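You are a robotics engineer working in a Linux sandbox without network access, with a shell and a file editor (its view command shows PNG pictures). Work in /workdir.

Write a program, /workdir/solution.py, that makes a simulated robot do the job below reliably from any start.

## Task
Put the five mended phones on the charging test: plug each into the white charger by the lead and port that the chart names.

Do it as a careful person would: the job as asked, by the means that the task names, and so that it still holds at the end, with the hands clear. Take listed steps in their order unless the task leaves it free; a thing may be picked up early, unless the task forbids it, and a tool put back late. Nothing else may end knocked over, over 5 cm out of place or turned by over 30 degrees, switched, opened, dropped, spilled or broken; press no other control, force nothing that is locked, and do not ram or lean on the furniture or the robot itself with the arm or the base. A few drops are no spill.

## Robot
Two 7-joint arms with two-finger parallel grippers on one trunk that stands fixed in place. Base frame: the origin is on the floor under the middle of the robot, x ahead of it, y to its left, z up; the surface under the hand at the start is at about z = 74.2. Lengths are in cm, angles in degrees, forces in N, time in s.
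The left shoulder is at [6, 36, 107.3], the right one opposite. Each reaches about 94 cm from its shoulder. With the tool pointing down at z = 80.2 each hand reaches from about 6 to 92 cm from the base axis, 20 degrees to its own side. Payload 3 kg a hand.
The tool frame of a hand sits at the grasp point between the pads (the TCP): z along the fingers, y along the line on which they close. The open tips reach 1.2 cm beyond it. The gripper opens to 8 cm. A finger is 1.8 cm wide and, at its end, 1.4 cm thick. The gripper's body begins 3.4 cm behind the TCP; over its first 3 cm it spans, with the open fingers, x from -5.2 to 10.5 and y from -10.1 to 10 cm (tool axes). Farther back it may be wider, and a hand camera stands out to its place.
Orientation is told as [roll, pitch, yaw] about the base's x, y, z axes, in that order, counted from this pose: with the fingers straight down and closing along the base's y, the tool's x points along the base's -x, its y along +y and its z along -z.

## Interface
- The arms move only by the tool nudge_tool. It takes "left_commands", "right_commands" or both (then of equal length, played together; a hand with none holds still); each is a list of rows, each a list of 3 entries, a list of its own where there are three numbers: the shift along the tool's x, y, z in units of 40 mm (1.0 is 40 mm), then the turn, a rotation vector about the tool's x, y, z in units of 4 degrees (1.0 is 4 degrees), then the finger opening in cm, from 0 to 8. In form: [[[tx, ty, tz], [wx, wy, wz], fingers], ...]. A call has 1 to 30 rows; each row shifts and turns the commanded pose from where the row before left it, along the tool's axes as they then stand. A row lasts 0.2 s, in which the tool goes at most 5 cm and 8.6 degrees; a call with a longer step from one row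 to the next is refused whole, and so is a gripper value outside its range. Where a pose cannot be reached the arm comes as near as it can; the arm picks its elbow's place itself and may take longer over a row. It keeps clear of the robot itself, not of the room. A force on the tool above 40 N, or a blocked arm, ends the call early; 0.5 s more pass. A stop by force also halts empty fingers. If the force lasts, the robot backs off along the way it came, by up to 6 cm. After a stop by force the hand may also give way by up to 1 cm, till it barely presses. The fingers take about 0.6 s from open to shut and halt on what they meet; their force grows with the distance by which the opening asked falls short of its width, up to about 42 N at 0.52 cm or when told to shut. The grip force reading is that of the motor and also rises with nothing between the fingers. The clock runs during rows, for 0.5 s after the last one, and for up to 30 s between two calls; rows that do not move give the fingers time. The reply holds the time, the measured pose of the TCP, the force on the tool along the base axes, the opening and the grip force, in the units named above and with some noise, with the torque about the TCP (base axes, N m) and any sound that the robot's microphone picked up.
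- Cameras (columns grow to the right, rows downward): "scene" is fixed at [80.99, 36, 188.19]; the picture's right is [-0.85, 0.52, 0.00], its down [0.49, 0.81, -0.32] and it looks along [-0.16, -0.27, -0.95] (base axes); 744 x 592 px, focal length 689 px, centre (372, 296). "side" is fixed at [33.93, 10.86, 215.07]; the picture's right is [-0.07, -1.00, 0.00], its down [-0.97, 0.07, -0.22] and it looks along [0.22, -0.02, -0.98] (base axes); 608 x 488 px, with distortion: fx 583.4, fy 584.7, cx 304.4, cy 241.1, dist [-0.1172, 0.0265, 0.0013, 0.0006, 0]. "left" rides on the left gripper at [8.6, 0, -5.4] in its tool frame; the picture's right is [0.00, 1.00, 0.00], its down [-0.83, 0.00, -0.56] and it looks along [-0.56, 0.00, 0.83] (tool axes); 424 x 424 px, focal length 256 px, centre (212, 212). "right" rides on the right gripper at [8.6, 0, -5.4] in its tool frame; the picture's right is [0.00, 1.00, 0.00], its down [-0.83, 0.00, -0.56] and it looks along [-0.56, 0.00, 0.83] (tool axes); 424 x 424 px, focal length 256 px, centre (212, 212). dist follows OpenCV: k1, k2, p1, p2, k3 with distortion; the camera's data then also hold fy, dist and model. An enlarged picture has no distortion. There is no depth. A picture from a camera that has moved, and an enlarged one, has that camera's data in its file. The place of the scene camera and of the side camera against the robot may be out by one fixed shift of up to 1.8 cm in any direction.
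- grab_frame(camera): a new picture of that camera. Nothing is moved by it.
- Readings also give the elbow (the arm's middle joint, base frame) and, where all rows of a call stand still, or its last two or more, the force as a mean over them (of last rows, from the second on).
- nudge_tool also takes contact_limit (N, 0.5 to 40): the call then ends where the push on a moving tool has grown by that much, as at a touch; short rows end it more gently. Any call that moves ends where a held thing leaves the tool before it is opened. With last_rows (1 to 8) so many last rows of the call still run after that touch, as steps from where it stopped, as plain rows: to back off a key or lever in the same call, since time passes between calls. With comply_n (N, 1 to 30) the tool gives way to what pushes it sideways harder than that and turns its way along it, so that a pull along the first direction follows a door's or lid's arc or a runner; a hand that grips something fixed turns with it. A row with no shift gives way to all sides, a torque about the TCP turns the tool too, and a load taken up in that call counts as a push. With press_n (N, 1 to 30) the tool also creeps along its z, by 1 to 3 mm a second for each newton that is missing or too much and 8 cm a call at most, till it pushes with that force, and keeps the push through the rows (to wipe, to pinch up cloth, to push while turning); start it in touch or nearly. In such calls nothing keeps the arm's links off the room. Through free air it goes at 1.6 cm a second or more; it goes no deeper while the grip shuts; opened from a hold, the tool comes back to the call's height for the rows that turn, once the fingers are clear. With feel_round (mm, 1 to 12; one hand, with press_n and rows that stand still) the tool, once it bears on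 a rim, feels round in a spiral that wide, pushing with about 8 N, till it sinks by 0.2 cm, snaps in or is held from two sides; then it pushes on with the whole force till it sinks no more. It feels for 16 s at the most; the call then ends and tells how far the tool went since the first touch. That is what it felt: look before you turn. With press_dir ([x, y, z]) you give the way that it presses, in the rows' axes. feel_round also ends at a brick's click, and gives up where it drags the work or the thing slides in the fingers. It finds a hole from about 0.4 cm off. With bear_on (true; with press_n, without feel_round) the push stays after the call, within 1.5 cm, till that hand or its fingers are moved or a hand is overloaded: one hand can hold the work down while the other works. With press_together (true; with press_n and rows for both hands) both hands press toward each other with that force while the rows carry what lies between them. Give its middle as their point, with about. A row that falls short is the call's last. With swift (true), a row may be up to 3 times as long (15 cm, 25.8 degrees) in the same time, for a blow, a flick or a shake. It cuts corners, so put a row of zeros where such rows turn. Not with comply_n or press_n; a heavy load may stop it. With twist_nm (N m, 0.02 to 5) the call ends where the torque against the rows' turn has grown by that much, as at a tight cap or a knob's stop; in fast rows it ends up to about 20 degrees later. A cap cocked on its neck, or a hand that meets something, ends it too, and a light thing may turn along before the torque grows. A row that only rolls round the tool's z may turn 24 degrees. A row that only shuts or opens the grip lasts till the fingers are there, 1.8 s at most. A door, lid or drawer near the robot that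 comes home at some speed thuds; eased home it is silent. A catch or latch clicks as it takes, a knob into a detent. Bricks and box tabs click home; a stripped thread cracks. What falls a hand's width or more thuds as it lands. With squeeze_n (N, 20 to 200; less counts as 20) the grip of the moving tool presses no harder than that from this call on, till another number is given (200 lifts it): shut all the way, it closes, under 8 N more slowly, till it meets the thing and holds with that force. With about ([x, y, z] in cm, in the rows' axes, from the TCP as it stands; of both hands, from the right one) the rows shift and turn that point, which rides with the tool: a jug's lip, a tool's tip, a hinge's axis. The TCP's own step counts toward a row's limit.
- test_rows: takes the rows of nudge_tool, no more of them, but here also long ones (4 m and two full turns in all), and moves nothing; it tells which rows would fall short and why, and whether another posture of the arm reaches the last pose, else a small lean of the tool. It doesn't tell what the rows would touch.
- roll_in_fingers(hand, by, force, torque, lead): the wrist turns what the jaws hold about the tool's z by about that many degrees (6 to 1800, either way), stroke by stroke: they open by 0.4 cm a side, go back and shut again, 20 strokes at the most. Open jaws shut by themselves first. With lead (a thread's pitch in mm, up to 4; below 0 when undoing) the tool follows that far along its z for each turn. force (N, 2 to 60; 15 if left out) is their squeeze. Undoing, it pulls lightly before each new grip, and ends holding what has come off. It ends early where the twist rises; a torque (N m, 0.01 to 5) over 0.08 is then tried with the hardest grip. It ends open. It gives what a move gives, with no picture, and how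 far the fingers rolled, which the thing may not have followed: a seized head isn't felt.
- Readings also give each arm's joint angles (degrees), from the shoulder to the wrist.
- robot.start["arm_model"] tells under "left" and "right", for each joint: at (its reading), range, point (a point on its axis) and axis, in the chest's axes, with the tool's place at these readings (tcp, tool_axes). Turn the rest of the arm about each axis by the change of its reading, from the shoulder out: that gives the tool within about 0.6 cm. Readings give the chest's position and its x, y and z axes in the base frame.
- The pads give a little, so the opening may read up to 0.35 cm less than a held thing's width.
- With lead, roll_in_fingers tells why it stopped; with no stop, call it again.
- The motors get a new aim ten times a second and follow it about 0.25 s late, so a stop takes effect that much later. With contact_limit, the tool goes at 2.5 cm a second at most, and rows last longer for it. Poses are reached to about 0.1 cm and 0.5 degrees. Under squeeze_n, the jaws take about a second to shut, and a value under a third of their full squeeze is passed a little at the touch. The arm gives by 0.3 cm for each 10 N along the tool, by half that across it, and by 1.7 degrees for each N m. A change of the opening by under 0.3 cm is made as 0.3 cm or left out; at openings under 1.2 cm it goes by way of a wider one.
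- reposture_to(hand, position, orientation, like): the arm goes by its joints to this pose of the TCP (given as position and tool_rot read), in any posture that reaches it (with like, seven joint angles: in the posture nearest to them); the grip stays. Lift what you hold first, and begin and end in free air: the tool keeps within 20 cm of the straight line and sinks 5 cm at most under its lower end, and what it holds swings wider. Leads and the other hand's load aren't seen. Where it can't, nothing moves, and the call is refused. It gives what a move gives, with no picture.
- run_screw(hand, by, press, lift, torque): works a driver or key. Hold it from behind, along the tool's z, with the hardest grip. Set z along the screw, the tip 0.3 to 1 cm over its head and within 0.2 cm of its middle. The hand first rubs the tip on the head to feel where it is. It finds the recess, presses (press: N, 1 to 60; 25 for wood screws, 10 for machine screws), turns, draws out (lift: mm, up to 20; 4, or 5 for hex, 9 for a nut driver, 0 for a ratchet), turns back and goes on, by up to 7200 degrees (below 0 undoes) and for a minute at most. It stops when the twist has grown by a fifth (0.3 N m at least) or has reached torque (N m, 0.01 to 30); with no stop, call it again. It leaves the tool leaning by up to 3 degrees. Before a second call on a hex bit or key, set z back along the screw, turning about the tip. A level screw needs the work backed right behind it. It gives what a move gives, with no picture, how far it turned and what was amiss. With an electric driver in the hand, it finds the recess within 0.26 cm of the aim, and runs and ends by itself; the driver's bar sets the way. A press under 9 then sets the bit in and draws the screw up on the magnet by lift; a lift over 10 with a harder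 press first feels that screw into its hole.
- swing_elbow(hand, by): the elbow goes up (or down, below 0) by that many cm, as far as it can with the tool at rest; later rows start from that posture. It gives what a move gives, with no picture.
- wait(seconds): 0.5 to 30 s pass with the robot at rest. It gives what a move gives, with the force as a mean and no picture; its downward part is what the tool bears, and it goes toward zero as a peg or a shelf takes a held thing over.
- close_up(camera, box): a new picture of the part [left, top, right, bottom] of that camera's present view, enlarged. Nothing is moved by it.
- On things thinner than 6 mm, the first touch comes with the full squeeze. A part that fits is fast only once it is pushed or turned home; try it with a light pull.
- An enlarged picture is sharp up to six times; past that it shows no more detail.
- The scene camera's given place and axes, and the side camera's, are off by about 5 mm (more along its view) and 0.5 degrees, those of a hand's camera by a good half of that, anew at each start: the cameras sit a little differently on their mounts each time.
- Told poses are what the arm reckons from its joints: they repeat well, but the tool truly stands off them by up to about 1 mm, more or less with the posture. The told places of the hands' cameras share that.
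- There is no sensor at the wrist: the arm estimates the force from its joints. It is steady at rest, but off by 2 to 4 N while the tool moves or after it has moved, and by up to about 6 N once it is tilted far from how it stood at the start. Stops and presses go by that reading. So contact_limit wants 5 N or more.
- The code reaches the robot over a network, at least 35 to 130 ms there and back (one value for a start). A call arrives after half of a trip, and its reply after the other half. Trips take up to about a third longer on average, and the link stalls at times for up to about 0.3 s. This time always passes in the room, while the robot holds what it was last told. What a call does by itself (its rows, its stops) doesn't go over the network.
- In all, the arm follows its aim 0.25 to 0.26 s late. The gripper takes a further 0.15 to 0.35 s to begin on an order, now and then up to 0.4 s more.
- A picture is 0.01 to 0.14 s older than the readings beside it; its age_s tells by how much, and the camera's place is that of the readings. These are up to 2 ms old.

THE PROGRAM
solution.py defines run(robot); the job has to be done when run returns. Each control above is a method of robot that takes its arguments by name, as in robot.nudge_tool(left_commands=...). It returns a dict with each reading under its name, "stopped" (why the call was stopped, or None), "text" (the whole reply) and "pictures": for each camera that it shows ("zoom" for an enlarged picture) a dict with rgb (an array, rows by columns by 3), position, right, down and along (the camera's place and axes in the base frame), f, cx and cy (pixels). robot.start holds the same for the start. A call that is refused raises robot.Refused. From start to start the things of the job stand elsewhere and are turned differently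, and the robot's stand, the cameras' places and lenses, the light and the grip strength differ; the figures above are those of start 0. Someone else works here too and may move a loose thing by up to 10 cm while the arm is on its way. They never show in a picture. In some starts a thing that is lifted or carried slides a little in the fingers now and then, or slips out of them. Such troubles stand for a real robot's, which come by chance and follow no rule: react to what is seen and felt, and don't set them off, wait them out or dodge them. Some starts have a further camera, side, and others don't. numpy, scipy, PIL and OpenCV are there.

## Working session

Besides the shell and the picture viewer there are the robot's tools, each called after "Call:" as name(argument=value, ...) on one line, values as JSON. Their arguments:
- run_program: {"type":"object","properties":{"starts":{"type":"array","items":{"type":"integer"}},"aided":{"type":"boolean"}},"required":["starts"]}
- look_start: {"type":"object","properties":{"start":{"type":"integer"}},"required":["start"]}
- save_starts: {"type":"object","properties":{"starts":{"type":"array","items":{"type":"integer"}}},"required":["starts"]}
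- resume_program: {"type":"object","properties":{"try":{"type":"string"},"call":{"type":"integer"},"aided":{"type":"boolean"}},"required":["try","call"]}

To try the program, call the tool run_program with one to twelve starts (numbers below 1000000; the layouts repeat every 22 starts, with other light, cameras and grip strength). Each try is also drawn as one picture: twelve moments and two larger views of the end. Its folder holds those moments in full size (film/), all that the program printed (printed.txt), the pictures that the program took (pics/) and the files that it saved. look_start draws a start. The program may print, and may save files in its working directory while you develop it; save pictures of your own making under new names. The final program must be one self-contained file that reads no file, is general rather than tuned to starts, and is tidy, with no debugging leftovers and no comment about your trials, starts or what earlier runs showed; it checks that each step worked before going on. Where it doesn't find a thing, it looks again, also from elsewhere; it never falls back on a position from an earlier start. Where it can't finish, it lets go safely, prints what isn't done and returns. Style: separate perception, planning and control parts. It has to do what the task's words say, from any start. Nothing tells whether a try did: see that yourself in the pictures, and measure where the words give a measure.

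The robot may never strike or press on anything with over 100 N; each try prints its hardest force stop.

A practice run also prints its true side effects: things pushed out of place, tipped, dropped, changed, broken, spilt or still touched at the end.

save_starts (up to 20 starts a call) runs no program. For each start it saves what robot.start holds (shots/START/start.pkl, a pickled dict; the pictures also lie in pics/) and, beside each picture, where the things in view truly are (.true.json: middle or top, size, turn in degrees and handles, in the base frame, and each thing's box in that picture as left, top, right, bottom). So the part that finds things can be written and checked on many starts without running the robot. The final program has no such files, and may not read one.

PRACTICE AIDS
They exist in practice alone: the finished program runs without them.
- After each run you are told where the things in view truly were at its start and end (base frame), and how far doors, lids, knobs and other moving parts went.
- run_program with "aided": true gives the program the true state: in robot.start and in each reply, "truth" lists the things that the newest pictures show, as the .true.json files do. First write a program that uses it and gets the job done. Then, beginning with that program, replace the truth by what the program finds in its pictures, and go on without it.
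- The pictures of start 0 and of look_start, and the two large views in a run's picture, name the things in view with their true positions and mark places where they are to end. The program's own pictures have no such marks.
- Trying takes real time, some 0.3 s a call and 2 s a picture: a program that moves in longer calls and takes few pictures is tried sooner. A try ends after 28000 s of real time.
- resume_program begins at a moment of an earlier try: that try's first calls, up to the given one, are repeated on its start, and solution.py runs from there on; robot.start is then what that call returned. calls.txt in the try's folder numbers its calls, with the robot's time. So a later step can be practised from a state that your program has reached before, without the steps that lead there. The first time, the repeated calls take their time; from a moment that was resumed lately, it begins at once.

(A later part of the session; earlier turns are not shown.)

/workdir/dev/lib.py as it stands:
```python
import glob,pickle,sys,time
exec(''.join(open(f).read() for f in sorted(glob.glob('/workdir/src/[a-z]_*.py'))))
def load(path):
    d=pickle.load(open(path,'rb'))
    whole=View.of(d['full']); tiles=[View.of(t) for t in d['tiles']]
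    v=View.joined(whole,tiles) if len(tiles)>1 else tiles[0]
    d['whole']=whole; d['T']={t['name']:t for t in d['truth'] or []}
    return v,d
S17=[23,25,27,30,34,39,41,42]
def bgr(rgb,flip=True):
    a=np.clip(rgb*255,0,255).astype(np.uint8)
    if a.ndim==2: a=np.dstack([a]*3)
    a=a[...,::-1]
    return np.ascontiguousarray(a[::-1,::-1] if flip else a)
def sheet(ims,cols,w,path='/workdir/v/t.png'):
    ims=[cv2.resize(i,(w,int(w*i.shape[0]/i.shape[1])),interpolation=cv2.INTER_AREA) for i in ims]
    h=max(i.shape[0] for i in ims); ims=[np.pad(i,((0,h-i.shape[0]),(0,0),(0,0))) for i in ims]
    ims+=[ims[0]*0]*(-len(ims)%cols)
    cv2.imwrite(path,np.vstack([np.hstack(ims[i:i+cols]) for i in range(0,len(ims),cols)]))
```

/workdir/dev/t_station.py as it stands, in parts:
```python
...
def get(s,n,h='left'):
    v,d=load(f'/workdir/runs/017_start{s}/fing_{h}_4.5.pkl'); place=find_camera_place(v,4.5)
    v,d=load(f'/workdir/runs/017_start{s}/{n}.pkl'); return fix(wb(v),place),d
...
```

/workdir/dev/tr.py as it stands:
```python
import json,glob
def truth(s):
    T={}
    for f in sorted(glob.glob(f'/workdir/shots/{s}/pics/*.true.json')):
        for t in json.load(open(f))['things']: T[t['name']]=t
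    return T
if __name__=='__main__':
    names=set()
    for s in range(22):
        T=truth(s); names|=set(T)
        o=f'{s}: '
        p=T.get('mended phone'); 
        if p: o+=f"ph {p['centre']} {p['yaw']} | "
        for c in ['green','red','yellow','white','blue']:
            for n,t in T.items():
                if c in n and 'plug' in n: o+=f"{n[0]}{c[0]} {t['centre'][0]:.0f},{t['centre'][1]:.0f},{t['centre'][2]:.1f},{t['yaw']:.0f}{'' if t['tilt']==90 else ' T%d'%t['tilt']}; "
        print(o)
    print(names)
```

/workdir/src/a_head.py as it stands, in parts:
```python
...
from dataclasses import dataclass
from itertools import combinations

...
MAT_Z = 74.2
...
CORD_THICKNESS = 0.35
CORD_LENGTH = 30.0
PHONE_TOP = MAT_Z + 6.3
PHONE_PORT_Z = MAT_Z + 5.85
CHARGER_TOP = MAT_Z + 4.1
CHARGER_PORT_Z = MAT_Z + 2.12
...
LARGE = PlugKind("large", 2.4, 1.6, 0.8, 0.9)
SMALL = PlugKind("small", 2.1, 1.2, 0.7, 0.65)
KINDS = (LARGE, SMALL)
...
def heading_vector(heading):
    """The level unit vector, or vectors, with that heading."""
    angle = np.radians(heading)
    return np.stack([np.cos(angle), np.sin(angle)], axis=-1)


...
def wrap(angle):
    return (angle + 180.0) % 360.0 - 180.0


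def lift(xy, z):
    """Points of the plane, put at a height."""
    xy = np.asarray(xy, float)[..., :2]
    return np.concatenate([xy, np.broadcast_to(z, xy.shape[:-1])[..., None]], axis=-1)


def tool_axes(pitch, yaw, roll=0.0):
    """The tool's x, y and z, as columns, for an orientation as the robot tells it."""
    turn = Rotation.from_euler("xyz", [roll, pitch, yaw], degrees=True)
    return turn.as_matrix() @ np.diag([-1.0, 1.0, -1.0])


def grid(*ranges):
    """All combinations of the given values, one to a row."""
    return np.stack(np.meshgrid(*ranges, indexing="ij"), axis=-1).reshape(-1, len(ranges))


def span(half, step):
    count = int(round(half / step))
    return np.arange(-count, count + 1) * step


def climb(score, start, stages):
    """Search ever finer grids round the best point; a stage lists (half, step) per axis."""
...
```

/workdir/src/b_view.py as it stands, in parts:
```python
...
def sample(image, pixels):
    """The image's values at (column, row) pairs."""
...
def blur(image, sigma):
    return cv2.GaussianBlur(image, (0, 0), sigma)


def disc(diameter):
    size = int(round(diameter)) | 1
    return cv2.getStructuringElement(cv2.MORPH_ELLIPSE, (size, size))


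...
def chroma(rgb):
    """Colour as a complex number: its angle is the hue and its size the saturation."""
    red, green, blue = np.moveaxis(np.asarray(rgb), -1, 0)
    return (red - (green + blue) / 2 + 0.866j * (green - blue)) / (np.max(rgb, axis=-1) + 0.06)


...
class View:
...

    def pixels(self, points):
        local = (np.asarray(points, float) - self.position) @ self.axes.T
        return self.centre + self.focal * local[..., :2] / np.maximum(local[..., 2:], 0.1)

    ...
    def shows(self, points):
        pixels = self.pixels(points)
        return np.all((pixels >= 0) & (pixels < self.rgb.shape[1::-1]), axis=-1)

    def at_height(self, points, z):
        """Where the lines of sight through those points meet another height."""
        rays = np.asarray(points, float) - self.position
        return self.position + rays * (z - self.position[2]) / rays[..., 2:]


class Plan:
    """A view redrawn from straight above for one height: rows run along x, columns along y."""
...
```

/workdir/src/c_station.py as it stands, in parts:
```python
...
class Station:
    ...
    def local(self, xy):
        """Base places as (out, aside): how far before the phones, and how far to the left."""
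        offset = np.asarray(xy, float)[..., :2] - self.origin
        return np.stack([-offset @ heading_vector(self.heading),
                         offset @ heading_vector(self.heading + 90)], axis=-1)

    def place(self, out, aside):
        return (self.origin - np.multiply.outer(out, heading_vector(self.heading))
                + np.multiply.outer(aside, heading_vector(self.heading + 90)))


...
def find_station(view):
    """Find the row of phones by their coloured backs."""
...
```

```bash
cd /workdir
python - <<'E'
p='src/a_head.py'; s=open(p).read()
s=s.replace('''def lift(xy, z):''','''def ramp(value, low, high):
    """Rises from 0 at low to 1 at high."""
    return np.clip((value - low) / (high - low), 0, 1)


def lift(xy, z):''')
s=s.replace('''def tool_axes(''','''def placed(local, xy, heading):
    """Level (ahead, left) offsets, set down at places with headings: places by offsets by 2."""
    ahead, left = heading_vector(heading)[..., None, :], heading_vector(heading + 90)[..., None, :]
    return np.asarray(xy)[..., None, :2] + local[:, :1] * ahead + local[:, 1:2] * left


def tool_axes(''')
open(p,'w').write(s)
E
cat > src/d_leads.py <<'E'
class Tinted:
    """A view in which one lead stands out.

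    level is higher on the lead than beside it; solid tells whether a pixel could be the lead.
    """

    def __init__(self, view, colour):
        self.view = view
        wanted = chroma(colour)
        self.white = abs(wanted) < 0.2
        if self.white:
            least = view.smooth.min(axis=-1)
            self.level = 6 * np.log(least + 0.04)
            self.solid = (ramp(least / np.percentile(least[::4, ::4], 93), 0.5, 0.72)
                          * ramp(np.abs(view.colour), 0.22, 0.14))
        else:
            turned = view.colour * np.complex64(abs(wanted) / wanted)
            share = np.maximum(turned.real - np.abs(turned.imag), 0)
            self.level, self.solid = 5 * share, ramp(share, 0.17, 0.3)

    def read(self, image, points):
        return sample(image, self.view.pixels(points))

    def step(self, inside, outside):
        """How clearly, from -1 to 1, the lead is at the first points and not at the second."""
        rise = np.tanh(self.read(self.level, inside) - self.read(self.level, outside))
        return np.minimum(rise, self.read(self.solid, inside))

    def ridge(self, xy, heading, z):
        """How clearly a cord runs through those places with those headings."""
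        aside = 0.42 * heading_vector(heading + 90)
        return np.minimum(self.step(lift(xy, z), lift(xy + aside, z)),
                          self.step(lift(xy, z), lift(xy - aside, z)))


@dataclass
class Plug:
    """A plug as it lies: the middle of its body, where it points, and how well it was seen."""
    kind: PlugKind
    xy: np.ndarray
    heading: float
    score: float

    def ahead(self, distance):
        return self.xy + distance * heading_vector(self.heading)

    @property
    def tail(self):
        return self.ahead(-self.kind.length / 2 - STRAIN_RELIEF)


def plug_outline(kind):
    """Points on the outline of a plug's body, as (ahead, left), and the outward way at each."""
    long, wide = kind.length / 2, kind.width / 2
    edges = []
    for side in (-1, 1):
        edges += [((a, side * wide), (0, side)) for a in np.linspace(0.25 - long, long - 0.25, 6)]
        edges += [((long, side * c), (1, 0)) for c in (0.2, wide - 0.2, wide - 0.15)]
        edges += [((-long, side * c), (-1, 0)) for c in (wide - 0.2, wide - 0.12)]
    return np.array(edges).transpose(1, 0, 2)


def plug_match(tinted, kind, poses, foot, gap):
    """How well a level plug with its underside at foot fits at each pose (x, y, heading)."""
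    points, outward = plug_outline(kind)
    xy, heading, top = poses[:, :2], poses[:, 2], foot + kind.height
    inside = placed(points - gap * outward, xy, heading)
    outside = placed(points + gap * outward, xy, heading)
    facing = np.sum((outside - inside) * (tinted.view.position[:2] - inside), axis=-1) > 0
    edge = tinted.step(lift(inside, top), lift(outside, np.where(facing, foot + 0.1, top - 0.05)))
    face = grid(span(0.35, 0.175) * kind.length, span(0.25, 0.25) * kind.width)
    filled = tinted.read(tinted.solid, lift(placed(face, xy, heading), top)).mean(axis=1)
    behind = placed(np.array([[-kind.length / 2 - a, 0] for a in (0.7, 1.0, 1.3)]), xy, heading)
    cord = tinted.ridge(behind, heading[:, None], foot + kind.height / 2).mean(axis=1)
    return 0.8 * edge.mean(axis=1) + 0.2 * cord - (1 - filled)


def fit_plug(tinted, kind, xy, foot, reach=0.4, heading=0.0, turn=180.0):
    """The plug of that kind that fits best near a place and a heading."""
    def match(gap):
        return lambda poses: plug_match(tinted, kind, poses, foot, gap)

    rough, _ = climb(match(0.17), [*xy, heading], [[(reach, 0.2), (reach, 0.2), (turn, 10)]])
    pose, score = climb(match(0.11), rough, [[(0.2, 0.07), (0.2, 0.07), (8, 4)],
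                                             [(0.06, 0.03), (0.06, 0.03), (3, 1)]])
    return Plug(kind, pose[:2], wrap(pose[2]), score)


def trace_cord(tinted, start, heading, z=MAT_Z + CORD_THICKNESS / 2):
    """Follow a cord from one end; gives rows of (x, y, heading, clearness), CORD_STEP apart."""
    turns = np.array([0, -4, 4, -9, 9, -16, 16, -26, 26])
    first = placed(grid(np.zeros(1), span(0.5, 0.1)), start, np.float64(heading))
    paths = np.column_stack([first, np.full(len(first), heading), np.ones(len(first))])[:, None]
    scores = -2 * np.abs(span(0.5, 0.1))
    best, best_score = paths[len(paths) // 2], 0.0
    while len(paths) and paths.shape[1] * CORD_STEP < CORD_LENGTH:
        headings = paths[:, -1, 2, None] + turns
        places = paths[:, -1, None, :2] + CORD_STEP * heading_vector(headings)
        clear = tinted.ridge(places, headings, z) * tinted.view.shows(lift(places, z))
        totals = (scores[:, None] + np.maximum(clear, 0) - 0.25 - (turns / 32) ** 2).ravel()
        steps = np.dstack([places, headings, clear]).reshape(-1, 4)
        order = np.argsort(-totals)
        _, distinct = np.unique(np.round(steps[order, :3] / (0.12, 0.12, 8)), axis=0, return_index=True)
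        order = order[np.sort(distinct)[:150]]
        paths = np.concatenate([paths[order // len(turns)], steps[order, None]], axis=1)
        alive = paths[:, -6:, 3].max(axis=1) > 0.3
        paths, scores = paths[alive], totals[order][alive]
        if len(paths) and scores[0] > best_score:
            best, best_score = paths[0], scores[0]
    return best


def plug_candidates(plan, tinted, free):
    """Places of a plan where something as thick as a plug has the lead's colour."""
    level, solid = (tinted.read(image, lift(plan.xy, plan.z)) for image in (tinted.level, tinted.solid))
    thick = cv2.morphologyEx(level, cv2.MORPH_OPEN, disc(0.7 * plan.scale))
    bump = thick - cv2.morphologyEx(thick, cv2.MORPH_OPEN, np.ones((int(2.6 * plan.scale),) * 2))
    bump = blur(np.tanh(bump) * solid * free, 0.4 * plan.scale)
    peaks = np.argwhere((bump > 0.12) & (bump == cv2.dilate(bump, disc(1.2 * plan.scale))))
    peaks = peaks[np.argsort(-bump[peaks[:, 0], peaks[:, 1]])[:10]]
    return plan.places(peaks[:, ::-1])


def find_plugs(plan, tinted, free, kinds):
    """The loose plugs of one lead, each with the cord behind it: {kind: (plug, cord)}."""
    options = []
    for xy in plug_candidates(plan, tinted, free):
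        fits = [fit_plug(tinted, kind, xy, MAT_Z, reach=0.6) for kind in KINDS]
        plug = max(fits, key=lambda fit: fit.score)
        if plug.kind in kinds and plug.score > 0.25:
            turned = fit_plug(tinted, plug.kind, plug.xy, MAT_Z, 0.6, plug.heading + 180, 10)
            for way in (plug, turned):
                cord = trace_cord(tinted, way.tail, way.heading + 180)
                attached = np.sum(cord[1:21, 3] > 0.2) / 20
                options.append((way.score + 0.4 * attached, way, cord))
    found = {}
    for merit, plug, cord in sorted(options, key=lambda option: -option[0]):
        apart = all(np.linalg.norm(plug.xy - other.xy) > 1 for other, _ in found.values())
        if merit > 0.6 and apart:
            found.setdefault(plug.kind, (plug, cord))
    return found


E
python - <<'E'
p='/workdir/src/a_head.py'; s=open(p).read()
s=s.replace("CORD_LENGTH = 30.0\n","CORD_LENGTH = 30.0\nCORD_STEP = 0.5\nSTRAIN_RELIEF = 1.0\n")
s=s.replace("from itertools","from functools import cached_property\nfrom itertools")
open(p,'w').write(s)
p='/workdir/src/b_view.py'; s=open(p).read()
s=s.replace('''    def pixels(self, points):
        local''','''    @cached_property
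    def smooth(self):
        return blur(self.rgb, 0.9)

    @cached_property
    def colour(self):
        return chroma(self.smooth).astype(np.complex64)

    def pixels(self, points):
        local''')
open(p,'w').write(s)
E
cat > dev/t_leads.py <<'E'
from t_station import *
from tr import truth
COL={'green':(.25,.55,.27),'red':(.7,.2,.19),'yellow':(.8,.68,.2),'white':(.8,.8,.8),'blue':(.2,.37,.8)}
def tplugs(T,c):
    o={}
    for n,t in T.items():
        if c in n and 'plug' in n:
            k=LARGE if 'large' in n else SMALL; h=t['yaw']+90
            o[k]=(np.array(t['centre'][:2])-k.metal/2*heading_vector(h),h)
    return o
if __name__=='__main__':
  ims=[]
  for s in S17:
    v,d=get(s,'station'); st=find_station(v)
    v,d=get(s,'survey'); t0=time.time()
    plan=Plan(v,74.8,st.place(48,-38),st.place(-8,45),10)
    uv=st.local(v.at_height(lift(plan.xy,plan.z),PHONE_TOP)); u2=st.local(v.at_height(lift(plan.xy,plan.z),CHARGER_TOP)); u3=st.local(plan.xy)
    free=plan.seen&~((uv[...,0]<.5)&(abs(uv[...,1])<19.5))&~((u3[...,0]<6.2)&(abs(u2[...,1])<10))
    a=bgr(plan.rgb/np.percentile(plan.rgb,99)*(.5+.5*free[...,None]),False)
    for c,col in COL.items():
        ti=Tinted(v,np.array(col)); F=find_plugs(plan,ti,free,KINDS); T=tplugs(d['T'],c); o=f'{s} {c:6s}'
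        for k in KINDS:
            if k in F:
                p,cord=F[k]; o+=f' | {k.name[0]} sc {p.score:.2f} len {len(cord)/2:4.1f}'
                if k in T: o+=f' err {np.round(p.xy-T[k][0],2)} {wrap(p.heading-T[k][1]):.0f}'
                cv2.polylines(a,[plan.pixels(cord[:,:2]).astype(np.int32)],False,(255,0,255) if k==LARGE else (255,255,0),1)
                cv2.polylines(a,[plan.pixels(placed(np.array([[1,1],[1.5,0],[1,-1],[-1,-1],[-1,1]])*[k.length/2,k.width/2],p.xy,p.heading)).astype(np.int32)],True,(0,0,0),1)
            else: o+=f' | {k.name[0]} MISSING {k in T}'
        print(o)
    print(round(time.time()-t0,1),'s'); ims.append(np.ascontiguousarray(a[::-1,::-1]))
  sheet(ims[:6],2,830)
E
cd dev; python t_leads.py
```

```text
23 green  | l sc 0.89 len 30.0 err [-0.21 -0.13] -1 | s sc 0.74 len 30.0 err [-0.35  0.08] -7
23 red    | l sc 0.99 len 30.0 err [-0.05  0.06] 0 | s sc 0.98 len 30.0 err [-0.13 -0.05] 0
23 yellow | l sc 0.98 len 30.0 err [-0.21 -0.03] -1 | s sc 0.93 len 30.0 err [-0.12 -0.08] 0
23 white  | l sc 0.46 len 30.0 err [ 6.66 10.22] 153 | s sc 0.90 len 13.5 err [-0.22 -0.01] 0
23 blue   | l sc 0.95 len 30.0 err [-0.24 -0.11] 1 | s sc 0.90 len 30.0 err [-0.28 -0.16] 0
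4.1 s
25 green  | l sc 0.90 len 30.0 err [-0.06  0.09] 0 | s sc 0.89 len 30.0 err [-0.03  0.1 ] 0
25 red    | l sc 0.98 len 30.0 err [0.02 0.18] 0 | s sc 0.97 len 30.0 err [-0.02  0.17] 1
25 yellow | l sc 0.98 len 30.0 err [-0.09  0.1 ] 0 | s sc 0.96 len 30.0 err [-0.    0.08] 0
25 white  | l sc 0.71 len 13.5 err [0.22 0.7 ] 0 | s sc 0.86 len 10.0 err [-0.14  0.13] -2
25 blue   | l sc 0.95 len 30.0 err [-0.14  0.01] 0 | s sc 0.93 len 30.0 err [-0.13 -0.01] 0
4.1 s
27 green  | l sc 0.86 len 30.0 err [-0.32 -0.12] -2 | s sc 0.79 len 30.0 err [-0.39 -0.17] -2
27 red    | l sc 0.99 len 30.0 err [-0.2  -0.02] 0 | s sc 0.98 len 30.0 err [-0.27 -0.09] 0
27 yellow | l sc 0.99 len 30.0 err [-0.25 -0.05] 0 | s sc 0.94 len 30.0 err [-0.21 -0.02] 1
27 white  | l sc 1.00 len 30.0 err [-0.26 -0.02] 1 | s sc 1.00 len 30.0 err [-0.28  0.02] 1
27 blue   | l sc 0.96 len 30.0 err [-0.26 -0.08] 0 | s sc 0.91 len 30.0 err [-0.28 -0.12] 0
4.6 s
30 green  | l sc 0.89 len 30.0 err [ 0.06 -0.16] 0 | s sc 0.88 len 30.0 err [ 0.12 -0.08] -1
30 red    | l sc 0.99 len 15.0 err [ 0.12 -0.24] 0 | s sc 0.99 len 15.5 err [ 0.05 -0.12] 0
30 yellow | l sc 0.98 len 30.0 err [ 0.12 -0.12] 1 | s sc 0.93 len 30.0 err [ 0.11 -0.08] 0
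30 white  | l sc 0.75 len 30.0 err [-0.06  0.29] 1 | s sc 0.99 len 30.0 err [ 0.16 -0.19] 0
30 blue   | l sc 0.94 len 30.0 err [ 0.21 -0.17] 3 | s sc 0.85 len 30.0 err [ 0.31 -0.17] 2
3.5 s
34 green  | l sc 0.89 len 30.0 err [ 0.16 -0.12] -1 | s sc 0.83 len 30.0 err [ 0.14 -0.08] 0
34 red    | l sc 0.98 len 30.0 err [0.26 0.06] 0 | s sc 0.97 len 30.0 err [ 0.23 -0.07] 0
34 yellow | l sc 0.99 len 30.0 err [ 0.23 -0.14] 0 | s sc 0.95 len 30.0 err [ 0.17 -0.07] 2
34 white  | l MISSING True | s sc 0.95 len 11.5 err [ 0.26 -0.28] -2
34 blue   | l sc 0.95 len 12.5 err [ 0.28 -0.21] 0 | s sc 0.93 len 14.0 err [ 0.23 -0.26] 1
3.5 s
39 green  | l sc 0.88 len 30.0 err [ 0.01 -0.01] 0 | s sc 0.83 len 30.0 err [0.03 0.1 ] -1
39 red    | l sc 0.98 len 30.0 err [ 0.1  -0.05] 1 | s sc 0.98 len 30.0 err [0.14 0.03] 1
39 yellow | l sc 0.97 len 30.0 err [0.2 0. ] 0 | s sc 0.89 len 30.0 err [0.08 0.08] 1
39 white  | l sc 1.00 len 30.0 err [ 0.25 -0.02] 2 | s sc 1.00 len 30.0 err [ 0.26 -0.02] 2
39 blue   | l sc 0.95 len 30.0 err [0.21 0.07] 2 | s sc 0.89 len 30.0 err [0.22 0.01] 3
4.2 s
41 green  | l sc 0.89 len 30.0 err [-0.22 -0.06] -1 | s sc 0.89 len 30.0 err [-0.28 -0.01] -1
41 red    | l sc 0.99 len 30.0 err [-0.15 -0.04] 0 | s sc 0.98 len 30.0 err [-0.16 -0.04] 1
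41 yellow | l sc 0.98 len 30.0 err [-0.18 -0.03] -1 | s sc 0.94 len 30.0 err [-0.3  -0.08] 0
41 white  | l sc 0.50 len 22.5 err [21.77 27.95] -29 | s sc 0.94 len 30.0 err [-0.11 -0.24] 0
41 blue   | l sc 0.93 len  9.5 err [-0.22 -0.18] 2 | s sc 0.87 len  9.5 err [-0.27 -0.1 ] 2
4.0 s
42 green  | l sc 0.91 len 30.0 err [-0.2  -0.16] 1 | s sc 0.89 len 30.0 err [-0.14 -0.14] 0
42 red    | l sc 0.98 len 30.0 err [-0.14 -0.24] 0 | s sc 0.98 len 30.0 err [-0.15 -0.28] 0
42 yellow | l sc 0.98 len 30.0 err [-0.09 -0.26] 0 | s sc 0.96 len 30.0 err [-0.12 -0.25] 0
42 white  | l sc 0.41 len 30.0 err [ 2.78 -7.27] -158 | s sc 0.96 len 30.0 err [-0.04 -0.36] 1
42 blue   | l sc 0.95 len 30.0 err [-0.03 -0.3 ] 2 | s sc 0.91 len 30.0 err [-0.13 -0.27] 0
4.6 s
```

View /workdir/v/t.png

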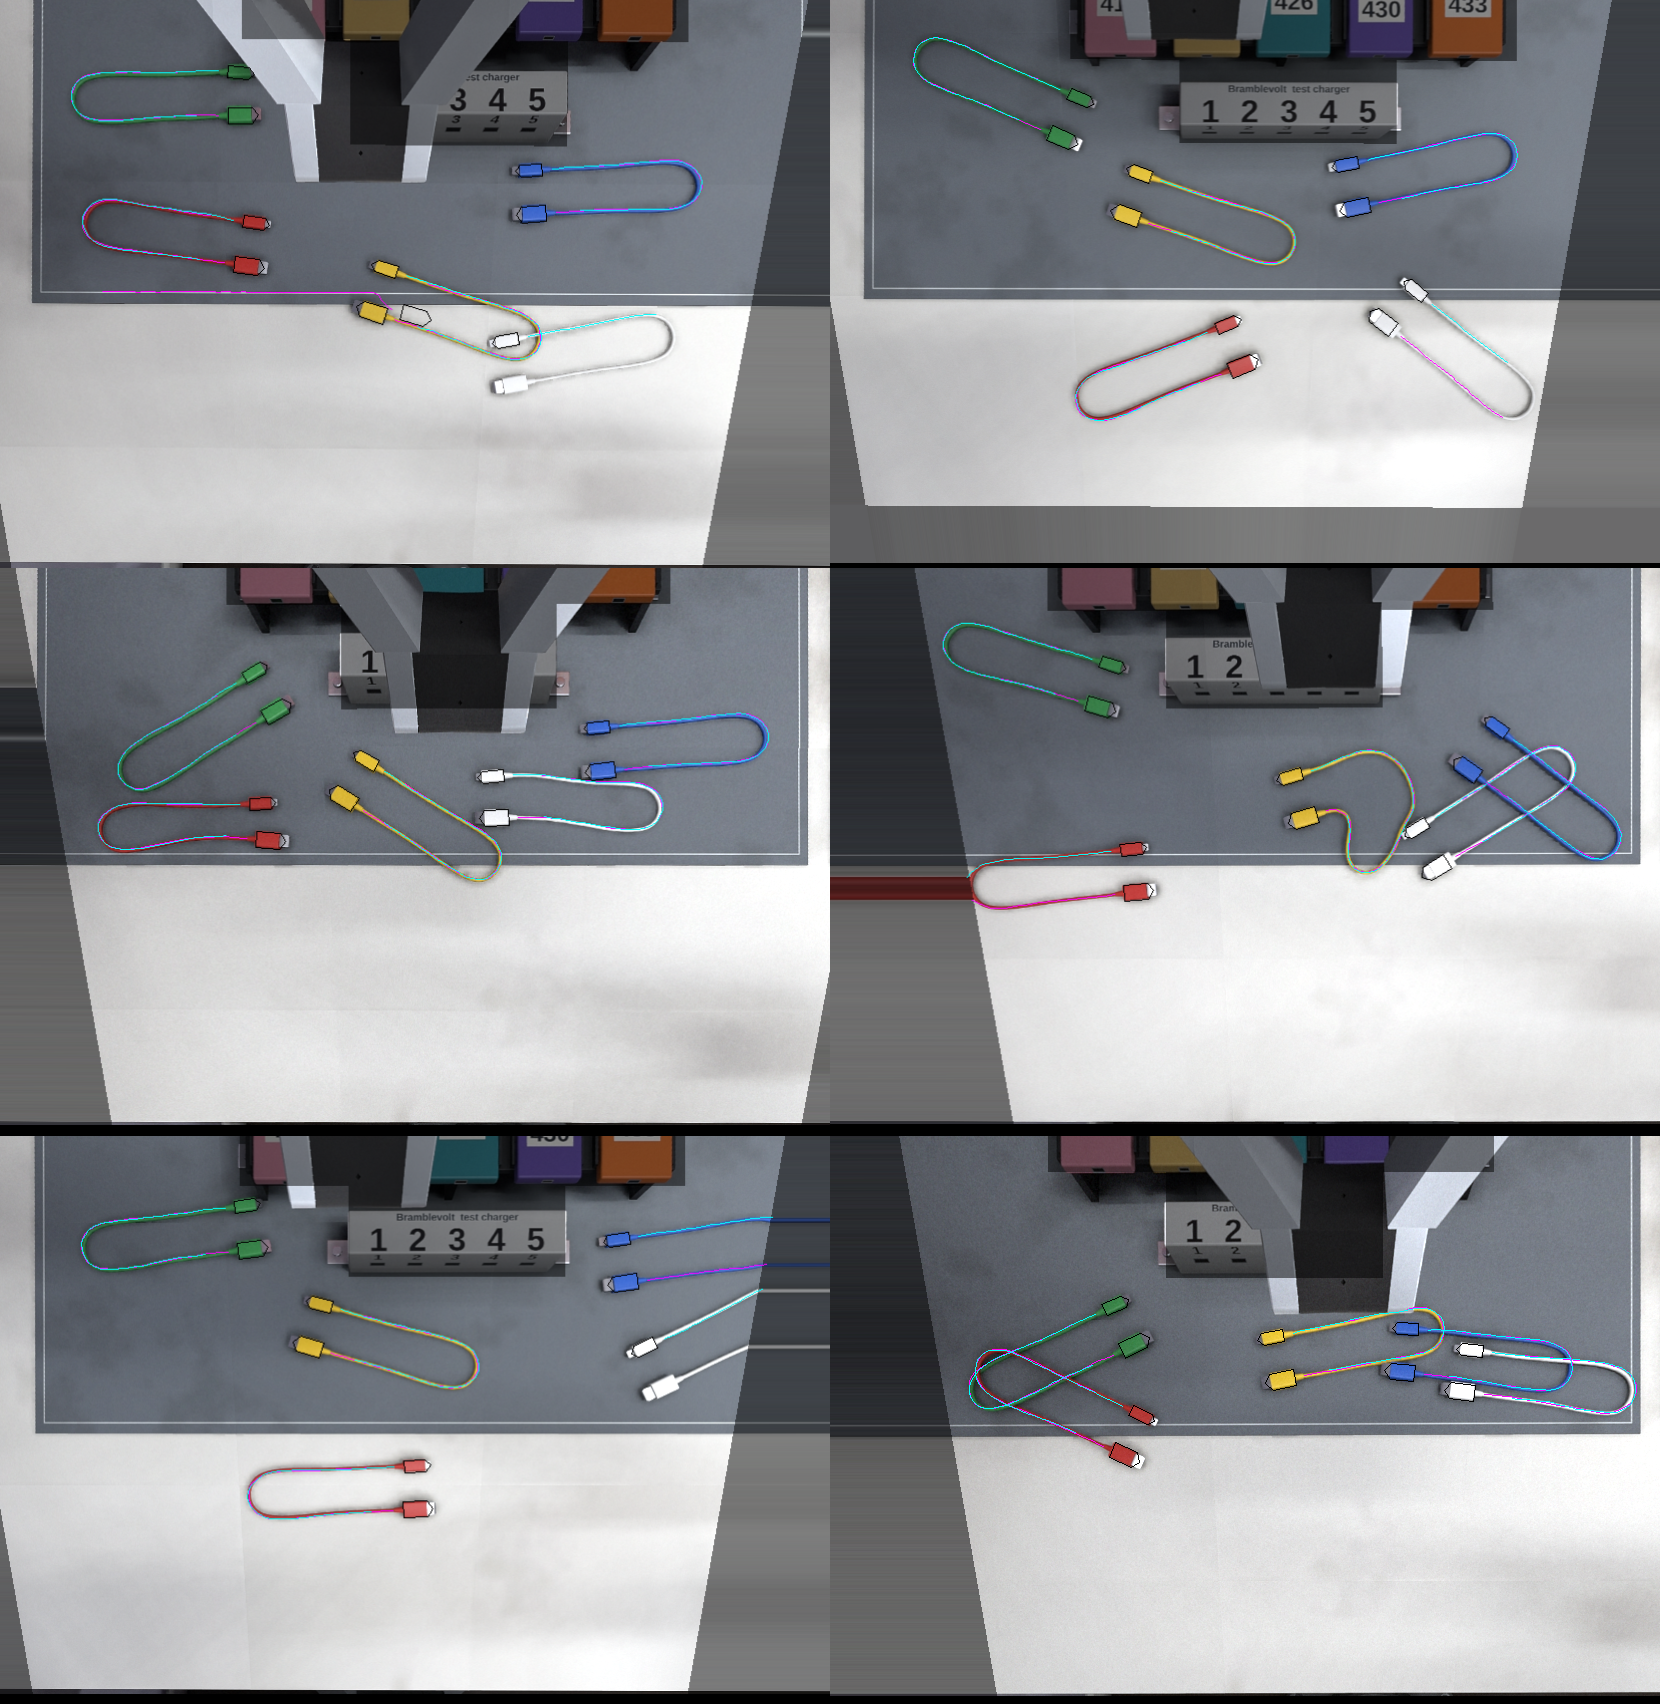

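```bash
cd /workdir/dev; cat > t2.py <<'E'
from t_leads import *
ims=[]
for s in [23,25,34,41,42,30]:
    v,d=get(s,'station'); st=find_station(v)
    v,d=get(s,'survey'); ti=Tinted(v,np.array(COL['white'])); xy,h=tplugs(d['T'],'white')[LARGE]
    plan=Plan(v,74.8,st.place(48,-38),st.place(-8,45),10)
    C=plug_candidates(plan,ti,plan.seen&(st.local(plan.xy)[...,0]>12))
    c=C[np.argmin(np.linalg.norm(C-xy,axis=1))]
    print(s,len(C),(c-xy).round(2),[(f.kind.name,(f.xy-xy).round(2),round(wrap(f.heading-h)),round(f.score,2)) for f in [fit_plug(ti,k,c,MAT_Z,.6) for k in KINDS]+[fit_plug(ti,LARGE,xy,MAT_Z,.4,h,10)]])
    p=Plan(v,75,xy-3.5,xy+3.5,45); ims+= [bgr(p.rgb/p.rgb.max()),bgr(ti.read(ti.solid,lift(p.xy,75)))]
sheet(ims,6,315)
E
python t2.py
```

```text
23 10 [-0.17  0.02] [('large', array([-0.3 ,  0.62]), -1, 0.68), ('small', array([-0.2 , -0.11]), 0, 0.69), ('large', array([-0.23,  0.1 ]), 0, 0.62)]
25 10 [0.18 0.62] [('large', array([0.22, 0.7 ]), 0, 0.71), ('small', array([0.35, 0.72]), -1, 0.67), ('large', array([0.2 , 0.67]), 0, 0.71)]
34 10 [ 0.17 -0.21] [('large', array([ 0.24, -0.33]), 2, 0.73), ('small', array([ 0.27, -0.57]), -1, 0.92), ('large', array([-0.03,  0.34]), 0, 0.73)]
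41 10 [-0.86  0.95] [('large', array([-0.49,  0.42]), 0, 0.66), ('small', array([-0.63,  0.45]), 1, 0.66), ('large', array([-0.5 ,  0.43]), 0, 0.66)]
42 10 [0.08 0.23] [('large', array([-0.12, -0.  ]), 3, 0.67), ('small', array([0.05, 0.2 ]), 1, 0.72), ('large', array([-0.11,  0.02]), 3, 0.67)]
30 10 [ 0.31 -0.31] [('large', array([-0.06,  0.29]), 1, 0.75), ('small', array([-0.09,  0.15]), 0, 0.65), ('large', array([-0.07,  0.3 ]), 1, 0.75)]
```

View /workdir/v/t.png

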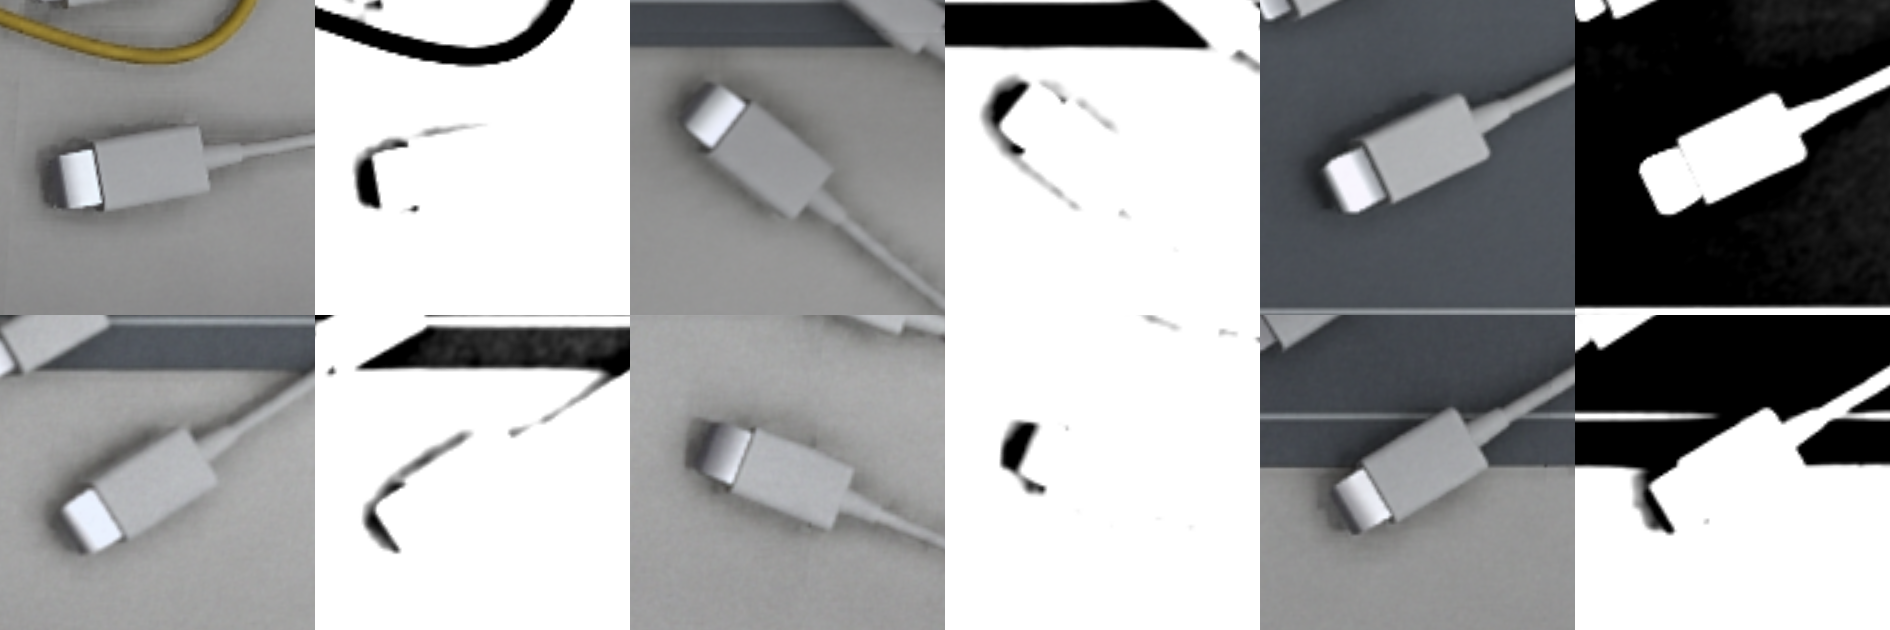

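```bash
cd /workdir; python - <<'E'
p='src/d_leads.py'; s=open(p).read()
a=s.index('def plug_outline'); b=s.index('def fit_plug')
s=s[:a]+'''def plug_outline(kind, gap):
    """Pairs of points just inside and outside of a plug's body, as (ahead, left)."""
    long, wide = kind.length / 2, kind.width / 2
    pairs = [((long - gap, 0), (long + kind.metal + 0.25, 0))] * 2
    for side in (-1, 1):
        pairs += [((a, side * (wide - gap)), (a, side * (wide + gap)))
                  for a in np.linspace(0.25 - long, long - 0.25, 6)]
        pairs += [((gap - long, side * c), (-gap - long, side * c))
                  for c in wide - np.array([0.22, 0.18, 0.14])]
        pairs += [((long - gap, side * (wide - 0.16)), (long + gap, side * (wide - 0.08)))]
    return np.array(pairs).transpose(1, 0, 2)


def plug_match(tinted, kind, poses, foot, gap):
    """How well a level plug with its underside at foot fits at each pose (x, y, heading)."""
    xy, heading, top = poses[:, :2], poses[:, 2], foot + kind.height
    inside, outside = (placed(points, xy, heading) for points in plug_outline(kind, gap))
    flank = np.sum((outside - inside) * (tinted.view.position[:2] - inside), axis=-1) > 0
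    rim = np.where(flank & (not tinted.white), foot + 0.1, top - 0.05)
    edge = tinted.step(lift(inside, top), lift(outside, rim))
    face = grid(span(0.35, 0.175) * kind.length, span(0.25, 0.25) * kind.width)
    filled = tinted.read(tinted.solid, lift(placed(face, xy, heading), top)).mean(axis=1)
    behind = placed(np.array([[-kind.length / 2 - a, 0] for a in (0.7, 1.0, 1.3)]), xy, heading)
    cord = tinted.ridge(behind, heading[:, None], foot + kind.height / 2).mean(axis=1)
    return 0.85 * edge.mean(axis=1) + 0.15 * cord - (1 - filled)


'''+s[b:]
s=s.replace('''        aside = 0.42 * heading_vector(heading + 90)
        return np.minimum(self.step(lift(xy, z), lift(xy + aside, z)),
                          self.step(lift(xy, z), lift(xy - aside, z)))
''','''        aside = heading_vector(heading + 90)
        return np.minimum(*(self.step(lift(xy + 0.08 * way, z), lift(xy + 0.4 * way, z))
                            for way in (aside, -aside)))
''')
s=s.replace("reach=0.6) for kind","reach=0.8) for kind").replace("plug.score > 0.25","plug.score > 0.45")
open(p,'w').write(s)
E
cd dev; python t_leads.py | grep -v 'red\|yellow'
```

```text
23 green  | l sc 0.88 len 30.0 err [-0.22 -0.1 ] -2 | s sc 0.71 len 30.0 err [-0.32  0.05] -6
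23 white  | l sc 0.88 len  2.5 err [-0.21  0.13] 0 | s sc 0.91 len 12.5 err [-0.25  0.06] 1
23 blue   | l sc 0.94 len 30.0 err [-0.24 -0.14] 1 | s sc 0.88 len 30.0 err [-0.29 -0.23] 0
4.4 s
25 green  | l sc 0.89 len 30.0 err [-0.06  0.09] 0 | s sc 0.87 len 30.0 err [-0.03  0.11] -1
25 white  | l sc 0.84 len  5.0 err [-0.09  0.34] 1 | s sc 0.98 len  6.5 err [-0.12  0.23] 0
25 blue   | l sc 0.94 len 30.0 err [-0.13  0.01] 0 | s sc 0.91 len 30.0 err [-0.14 -0.04] 0
3.9 s
27 green  | l sc 0.84 len 30.0 err [-0.32 -0.12] -2 | s sc 0.75 len 30.0 err [-0.45 -0.11] -3
27 white  | l sc 1.00 len 30.0 err [-0.27 -0.02] 1 | s sc 1.00 len 30.0 err [-0.3   0.02] 2
27 blue   | l sc 0.95 len 30.0 err [-0.26 -0.08] 0 | s sc 0.88 len 30.0 err [-0.31 -0.12] 0
3.9 s
30 green  | l sc 0.88 len 30.0 err [ 0.06 -0.13] -1 | s sc 0.86 len 30.0 err [ 0.12 -0.05] -2
30 white  | l sc 0.98 len 30.0 err [ 0.18 -0.15] 0 | s sc 1.00 len 30.0 err [ 0.11 -0.13] 1
30 blue   | l sc 0.94 len 30.0 err [ 0.21 -0.2 ] 2 | s MISSING True
3.6 s
34 green  | l sc 0.88 len 30.0 err [ 0.16 -0.12] -1 | s sc 0.78 len 30.0 err [ 0.14 -0.07] -1
34 white  | l sc 1.00 len  8.0 err [ 0.21 -0.25] -1 | s sc 1.00 len 11.5 err [ 0.23 -0.19] -1
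34 blue   | l sc 0.94 len 12.5 err [ 0.28 -0.24] 0 | s sc 0.91 len 14.0 err [ 0.25 -0.29] 0
3.3 s
39 green  | l sc 0.87 len 30.0 err [-0.02 -0.01] -1 | s sc 0.79 len 30.0 err [0.03 0.1 ] -2
39 white  | l sc 1.00 len 30.0 err [0.25 0.01] 2 | s sc 1.00 len 30.0 err [0.27 0.04] 3
39 blue   | l sc 0.95 len 30.0 err [0.21 0.04] 1 | s sc 0.87 len 30.0 err [ 0.22 -0.05] 2
4.8 s
41 green  | l sc 0.88 len 30.0 err [-0.22 -0.06] -1 | s sc 0.86 len 30.0 err [-0.28  0.02] -2
41 white  | l sc 0.80 len 30.0 err [-0.22  0.01] -1 | s sc 1.00 len 30.0 err [-0.12 -0.01] -1
41 blue   | l sc 0.92 len  9.5 err [-0.25 -0.21] 3 | s sc 0.84 len  9.5 err [-0.3  -0.16] 2
4.0 s
42 green  | l sc 0.90 len 30.0 err [-0.2  -0.13] 0 | s sc 0.87 len 30.0 err [-0.14 -0.11] 0
42 white  | l sc 0.86 len 14.0 err [-0.16 -0.14] 1 | s sc 0.98 len  5.5 err [-0.04 -0.26] 4
42 blue   | l sc 0.94 len 30.0 err [-0.03 -0.33] 2 | s sc 0.89 len 30.0 err [-0.13 -0.33] 0
3.9 s
```

```bash
cd /workdir; python - <<'E'
p='src/d_leads.py'; s=open(p).read()
s=s.replace('''foot + 0.1, top - 0.05)
    edge = tinted.step(lift(inside, top), lift(outside, rim))''','''foot + 0.15, top - 0.05)
    edge = tinted.step(lift(inside, rim), lift(outside, rim))''')
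s=s.replace('''        return np.minimum(*(self.step(lift(xy + 0.08 * way, z), lift(xy + 0.4 * way, z))
                            for way in (aside, -aside)))
''','''        left, right = (np.maximum(*(self.step(lift(xy + 0.06 * way, z), lift(xy + gap * way, z))
                                    for gap in (0.26, 0.4))) for way in (aside, -aside))
        return np.minimum(2 * np.minimum(left, right), (left + right) / 2)
''')
open(p,'w').write(s)
E
cd dev; cat > t2.py <<'E'
from t_leads import *
for s in S17:
    v,d=get(s,'survey'); o=f'{s}'
    for c in COL:
        ti=Tinted(v,np.array(COL[c]))
        for k,(xy,h) in tplugs(d['T'],c).items():
            f={q:fit_plug(ti,q,xy,MAT_Z,.8) for q in KINDS}; other=SMALL if k==LARGE else LARGE
            o+=f' {c[0]}{k.name[0]} {f[k].score:.2f}/{f[other].score:.2f}'
    print(o)
E
python t2.py; python t_leads.py | grep 'white\|MISS'
```

```text
23 gl 0.73/0.59 gs 0.64/0.36 rl 0.99/0.73 rs 0.97/0.55 yl 0.98/0.70 ys 0.96/0.59 wl 0.90/0.59 ws 0.93/0.48 bl 0.92/0.68 bs 0.88/0.52
25 gl 0.76/0.64 gs 0.83/0.32 rl 0.97/0.70 rs 0.97/0.44 yl 0.98/0.68 ys 0.96/0.59 wl 0.86/0.55 ws 0.99/0.49 bl 0.89/0.65 bs 0.91/0.44
27 gl 0.69/0.56 gs 0.72/0.43 rl 0.97/0.75 rs 0.97/0.54 yl 0.99/0.71 ys 0.97/0.59 wl 1.00/0.74 ws 1.00/0.53 bl 0.94/0.69 bs 0.88/0.52
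30 gl 0.66/0.67 gs 0.68/0.36 rl 0.88/0.76 rs 0.98/0.49 yl 0.98/0.70 ys 0.93/0.61 wl 0.98/0.68 ws 1.00/0.42 bl 0.94/0.63 bs 0.84/0.62
34 gl 0.74/0.61 gs 0.75/0.34 rl 0.98/0.66 rs 0.97/0.44 yl 0.98/0.69 ys 0.96/0.59 wl 1.00/0.60 ws 1.00/0.48 bl 0.83/0.70 bs 0.91/0.37
39 gl 0.77/0.58 gs 0.75/0.40 rl 0.86/0.75 rs 0.98/0.49 yl 0.98/0.68 ys 0.94/0.64 wl 1.00/0.74 ws 1.00/0.57 bl 0.95/0.66 bs 0.87/0.57
41 gl 0.67/0.65 gs 0.73/0.32 rl 0.98/0.71 rs 0.97/0.41 yl 0.98/0.69 ys 0.93/0.57 wl 0.84/0.60 ws 1.00/0.38 bl 0.91/0.63 bs 0.82/0.50
42 gl 0.75/0.67 gs 0.82/0.38 rl 0.98/0.69 rs 0.97/0.48 yl 0.97/0.68 ys 0.95/0.57 wl 0.87/0.69 ws 0.98/0.48 bl 0.94/0.66 bs 0.89/0.44
23 white  | l sc 0.90 len 30.0 err [-0.24  0.13] 0 | s sc 0.93 len 30.0 err [-0.25  0.06] 1
25 white  | l sc 0.87 len 30.0 err [-0.09  0.31] 1 | s sc 0.99 len 30.0 err [-0.13  0.23] 0
27 white  | l sc 1.00 len 30.0 err [-0.27 -0.02] 1 | s sc 1.00 len 30.0 err [-0.3   0.02] 1
30 green  | l MISSING True | s sc 0.68 len 30.0 err [0.22 0.02] 0
30 white  | l sc 0.98 len 30.0 err [ 0.18 -0.15] 0 | s sc 1.00 len 30.0 err [ 0.14 -0.13] 0
34 white  | l sc 1.00 len  8.0 err [ 0.2  -0.27] -1 | s sc 1.00 len 11.5 err [ 0.22 -0.19] -1
39 white  | l sc 1.00 len 30.0 err [ 0.25 -0.  ] 1 | s sc 1.00 len 30.0 err [0.26 0.05] 3
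41 white  | l sc 0.84 len 30.0 err [-0.22  0.01] -1 | s sc 1.00 len 30.0 err [-0.12 -0.01] -1
42 white  | l sc 0.88 len 30.0 err [-0.16 -0.14] 1 | s sc 0.98 len 30.0 err [-0.04 -0.29] 1
```

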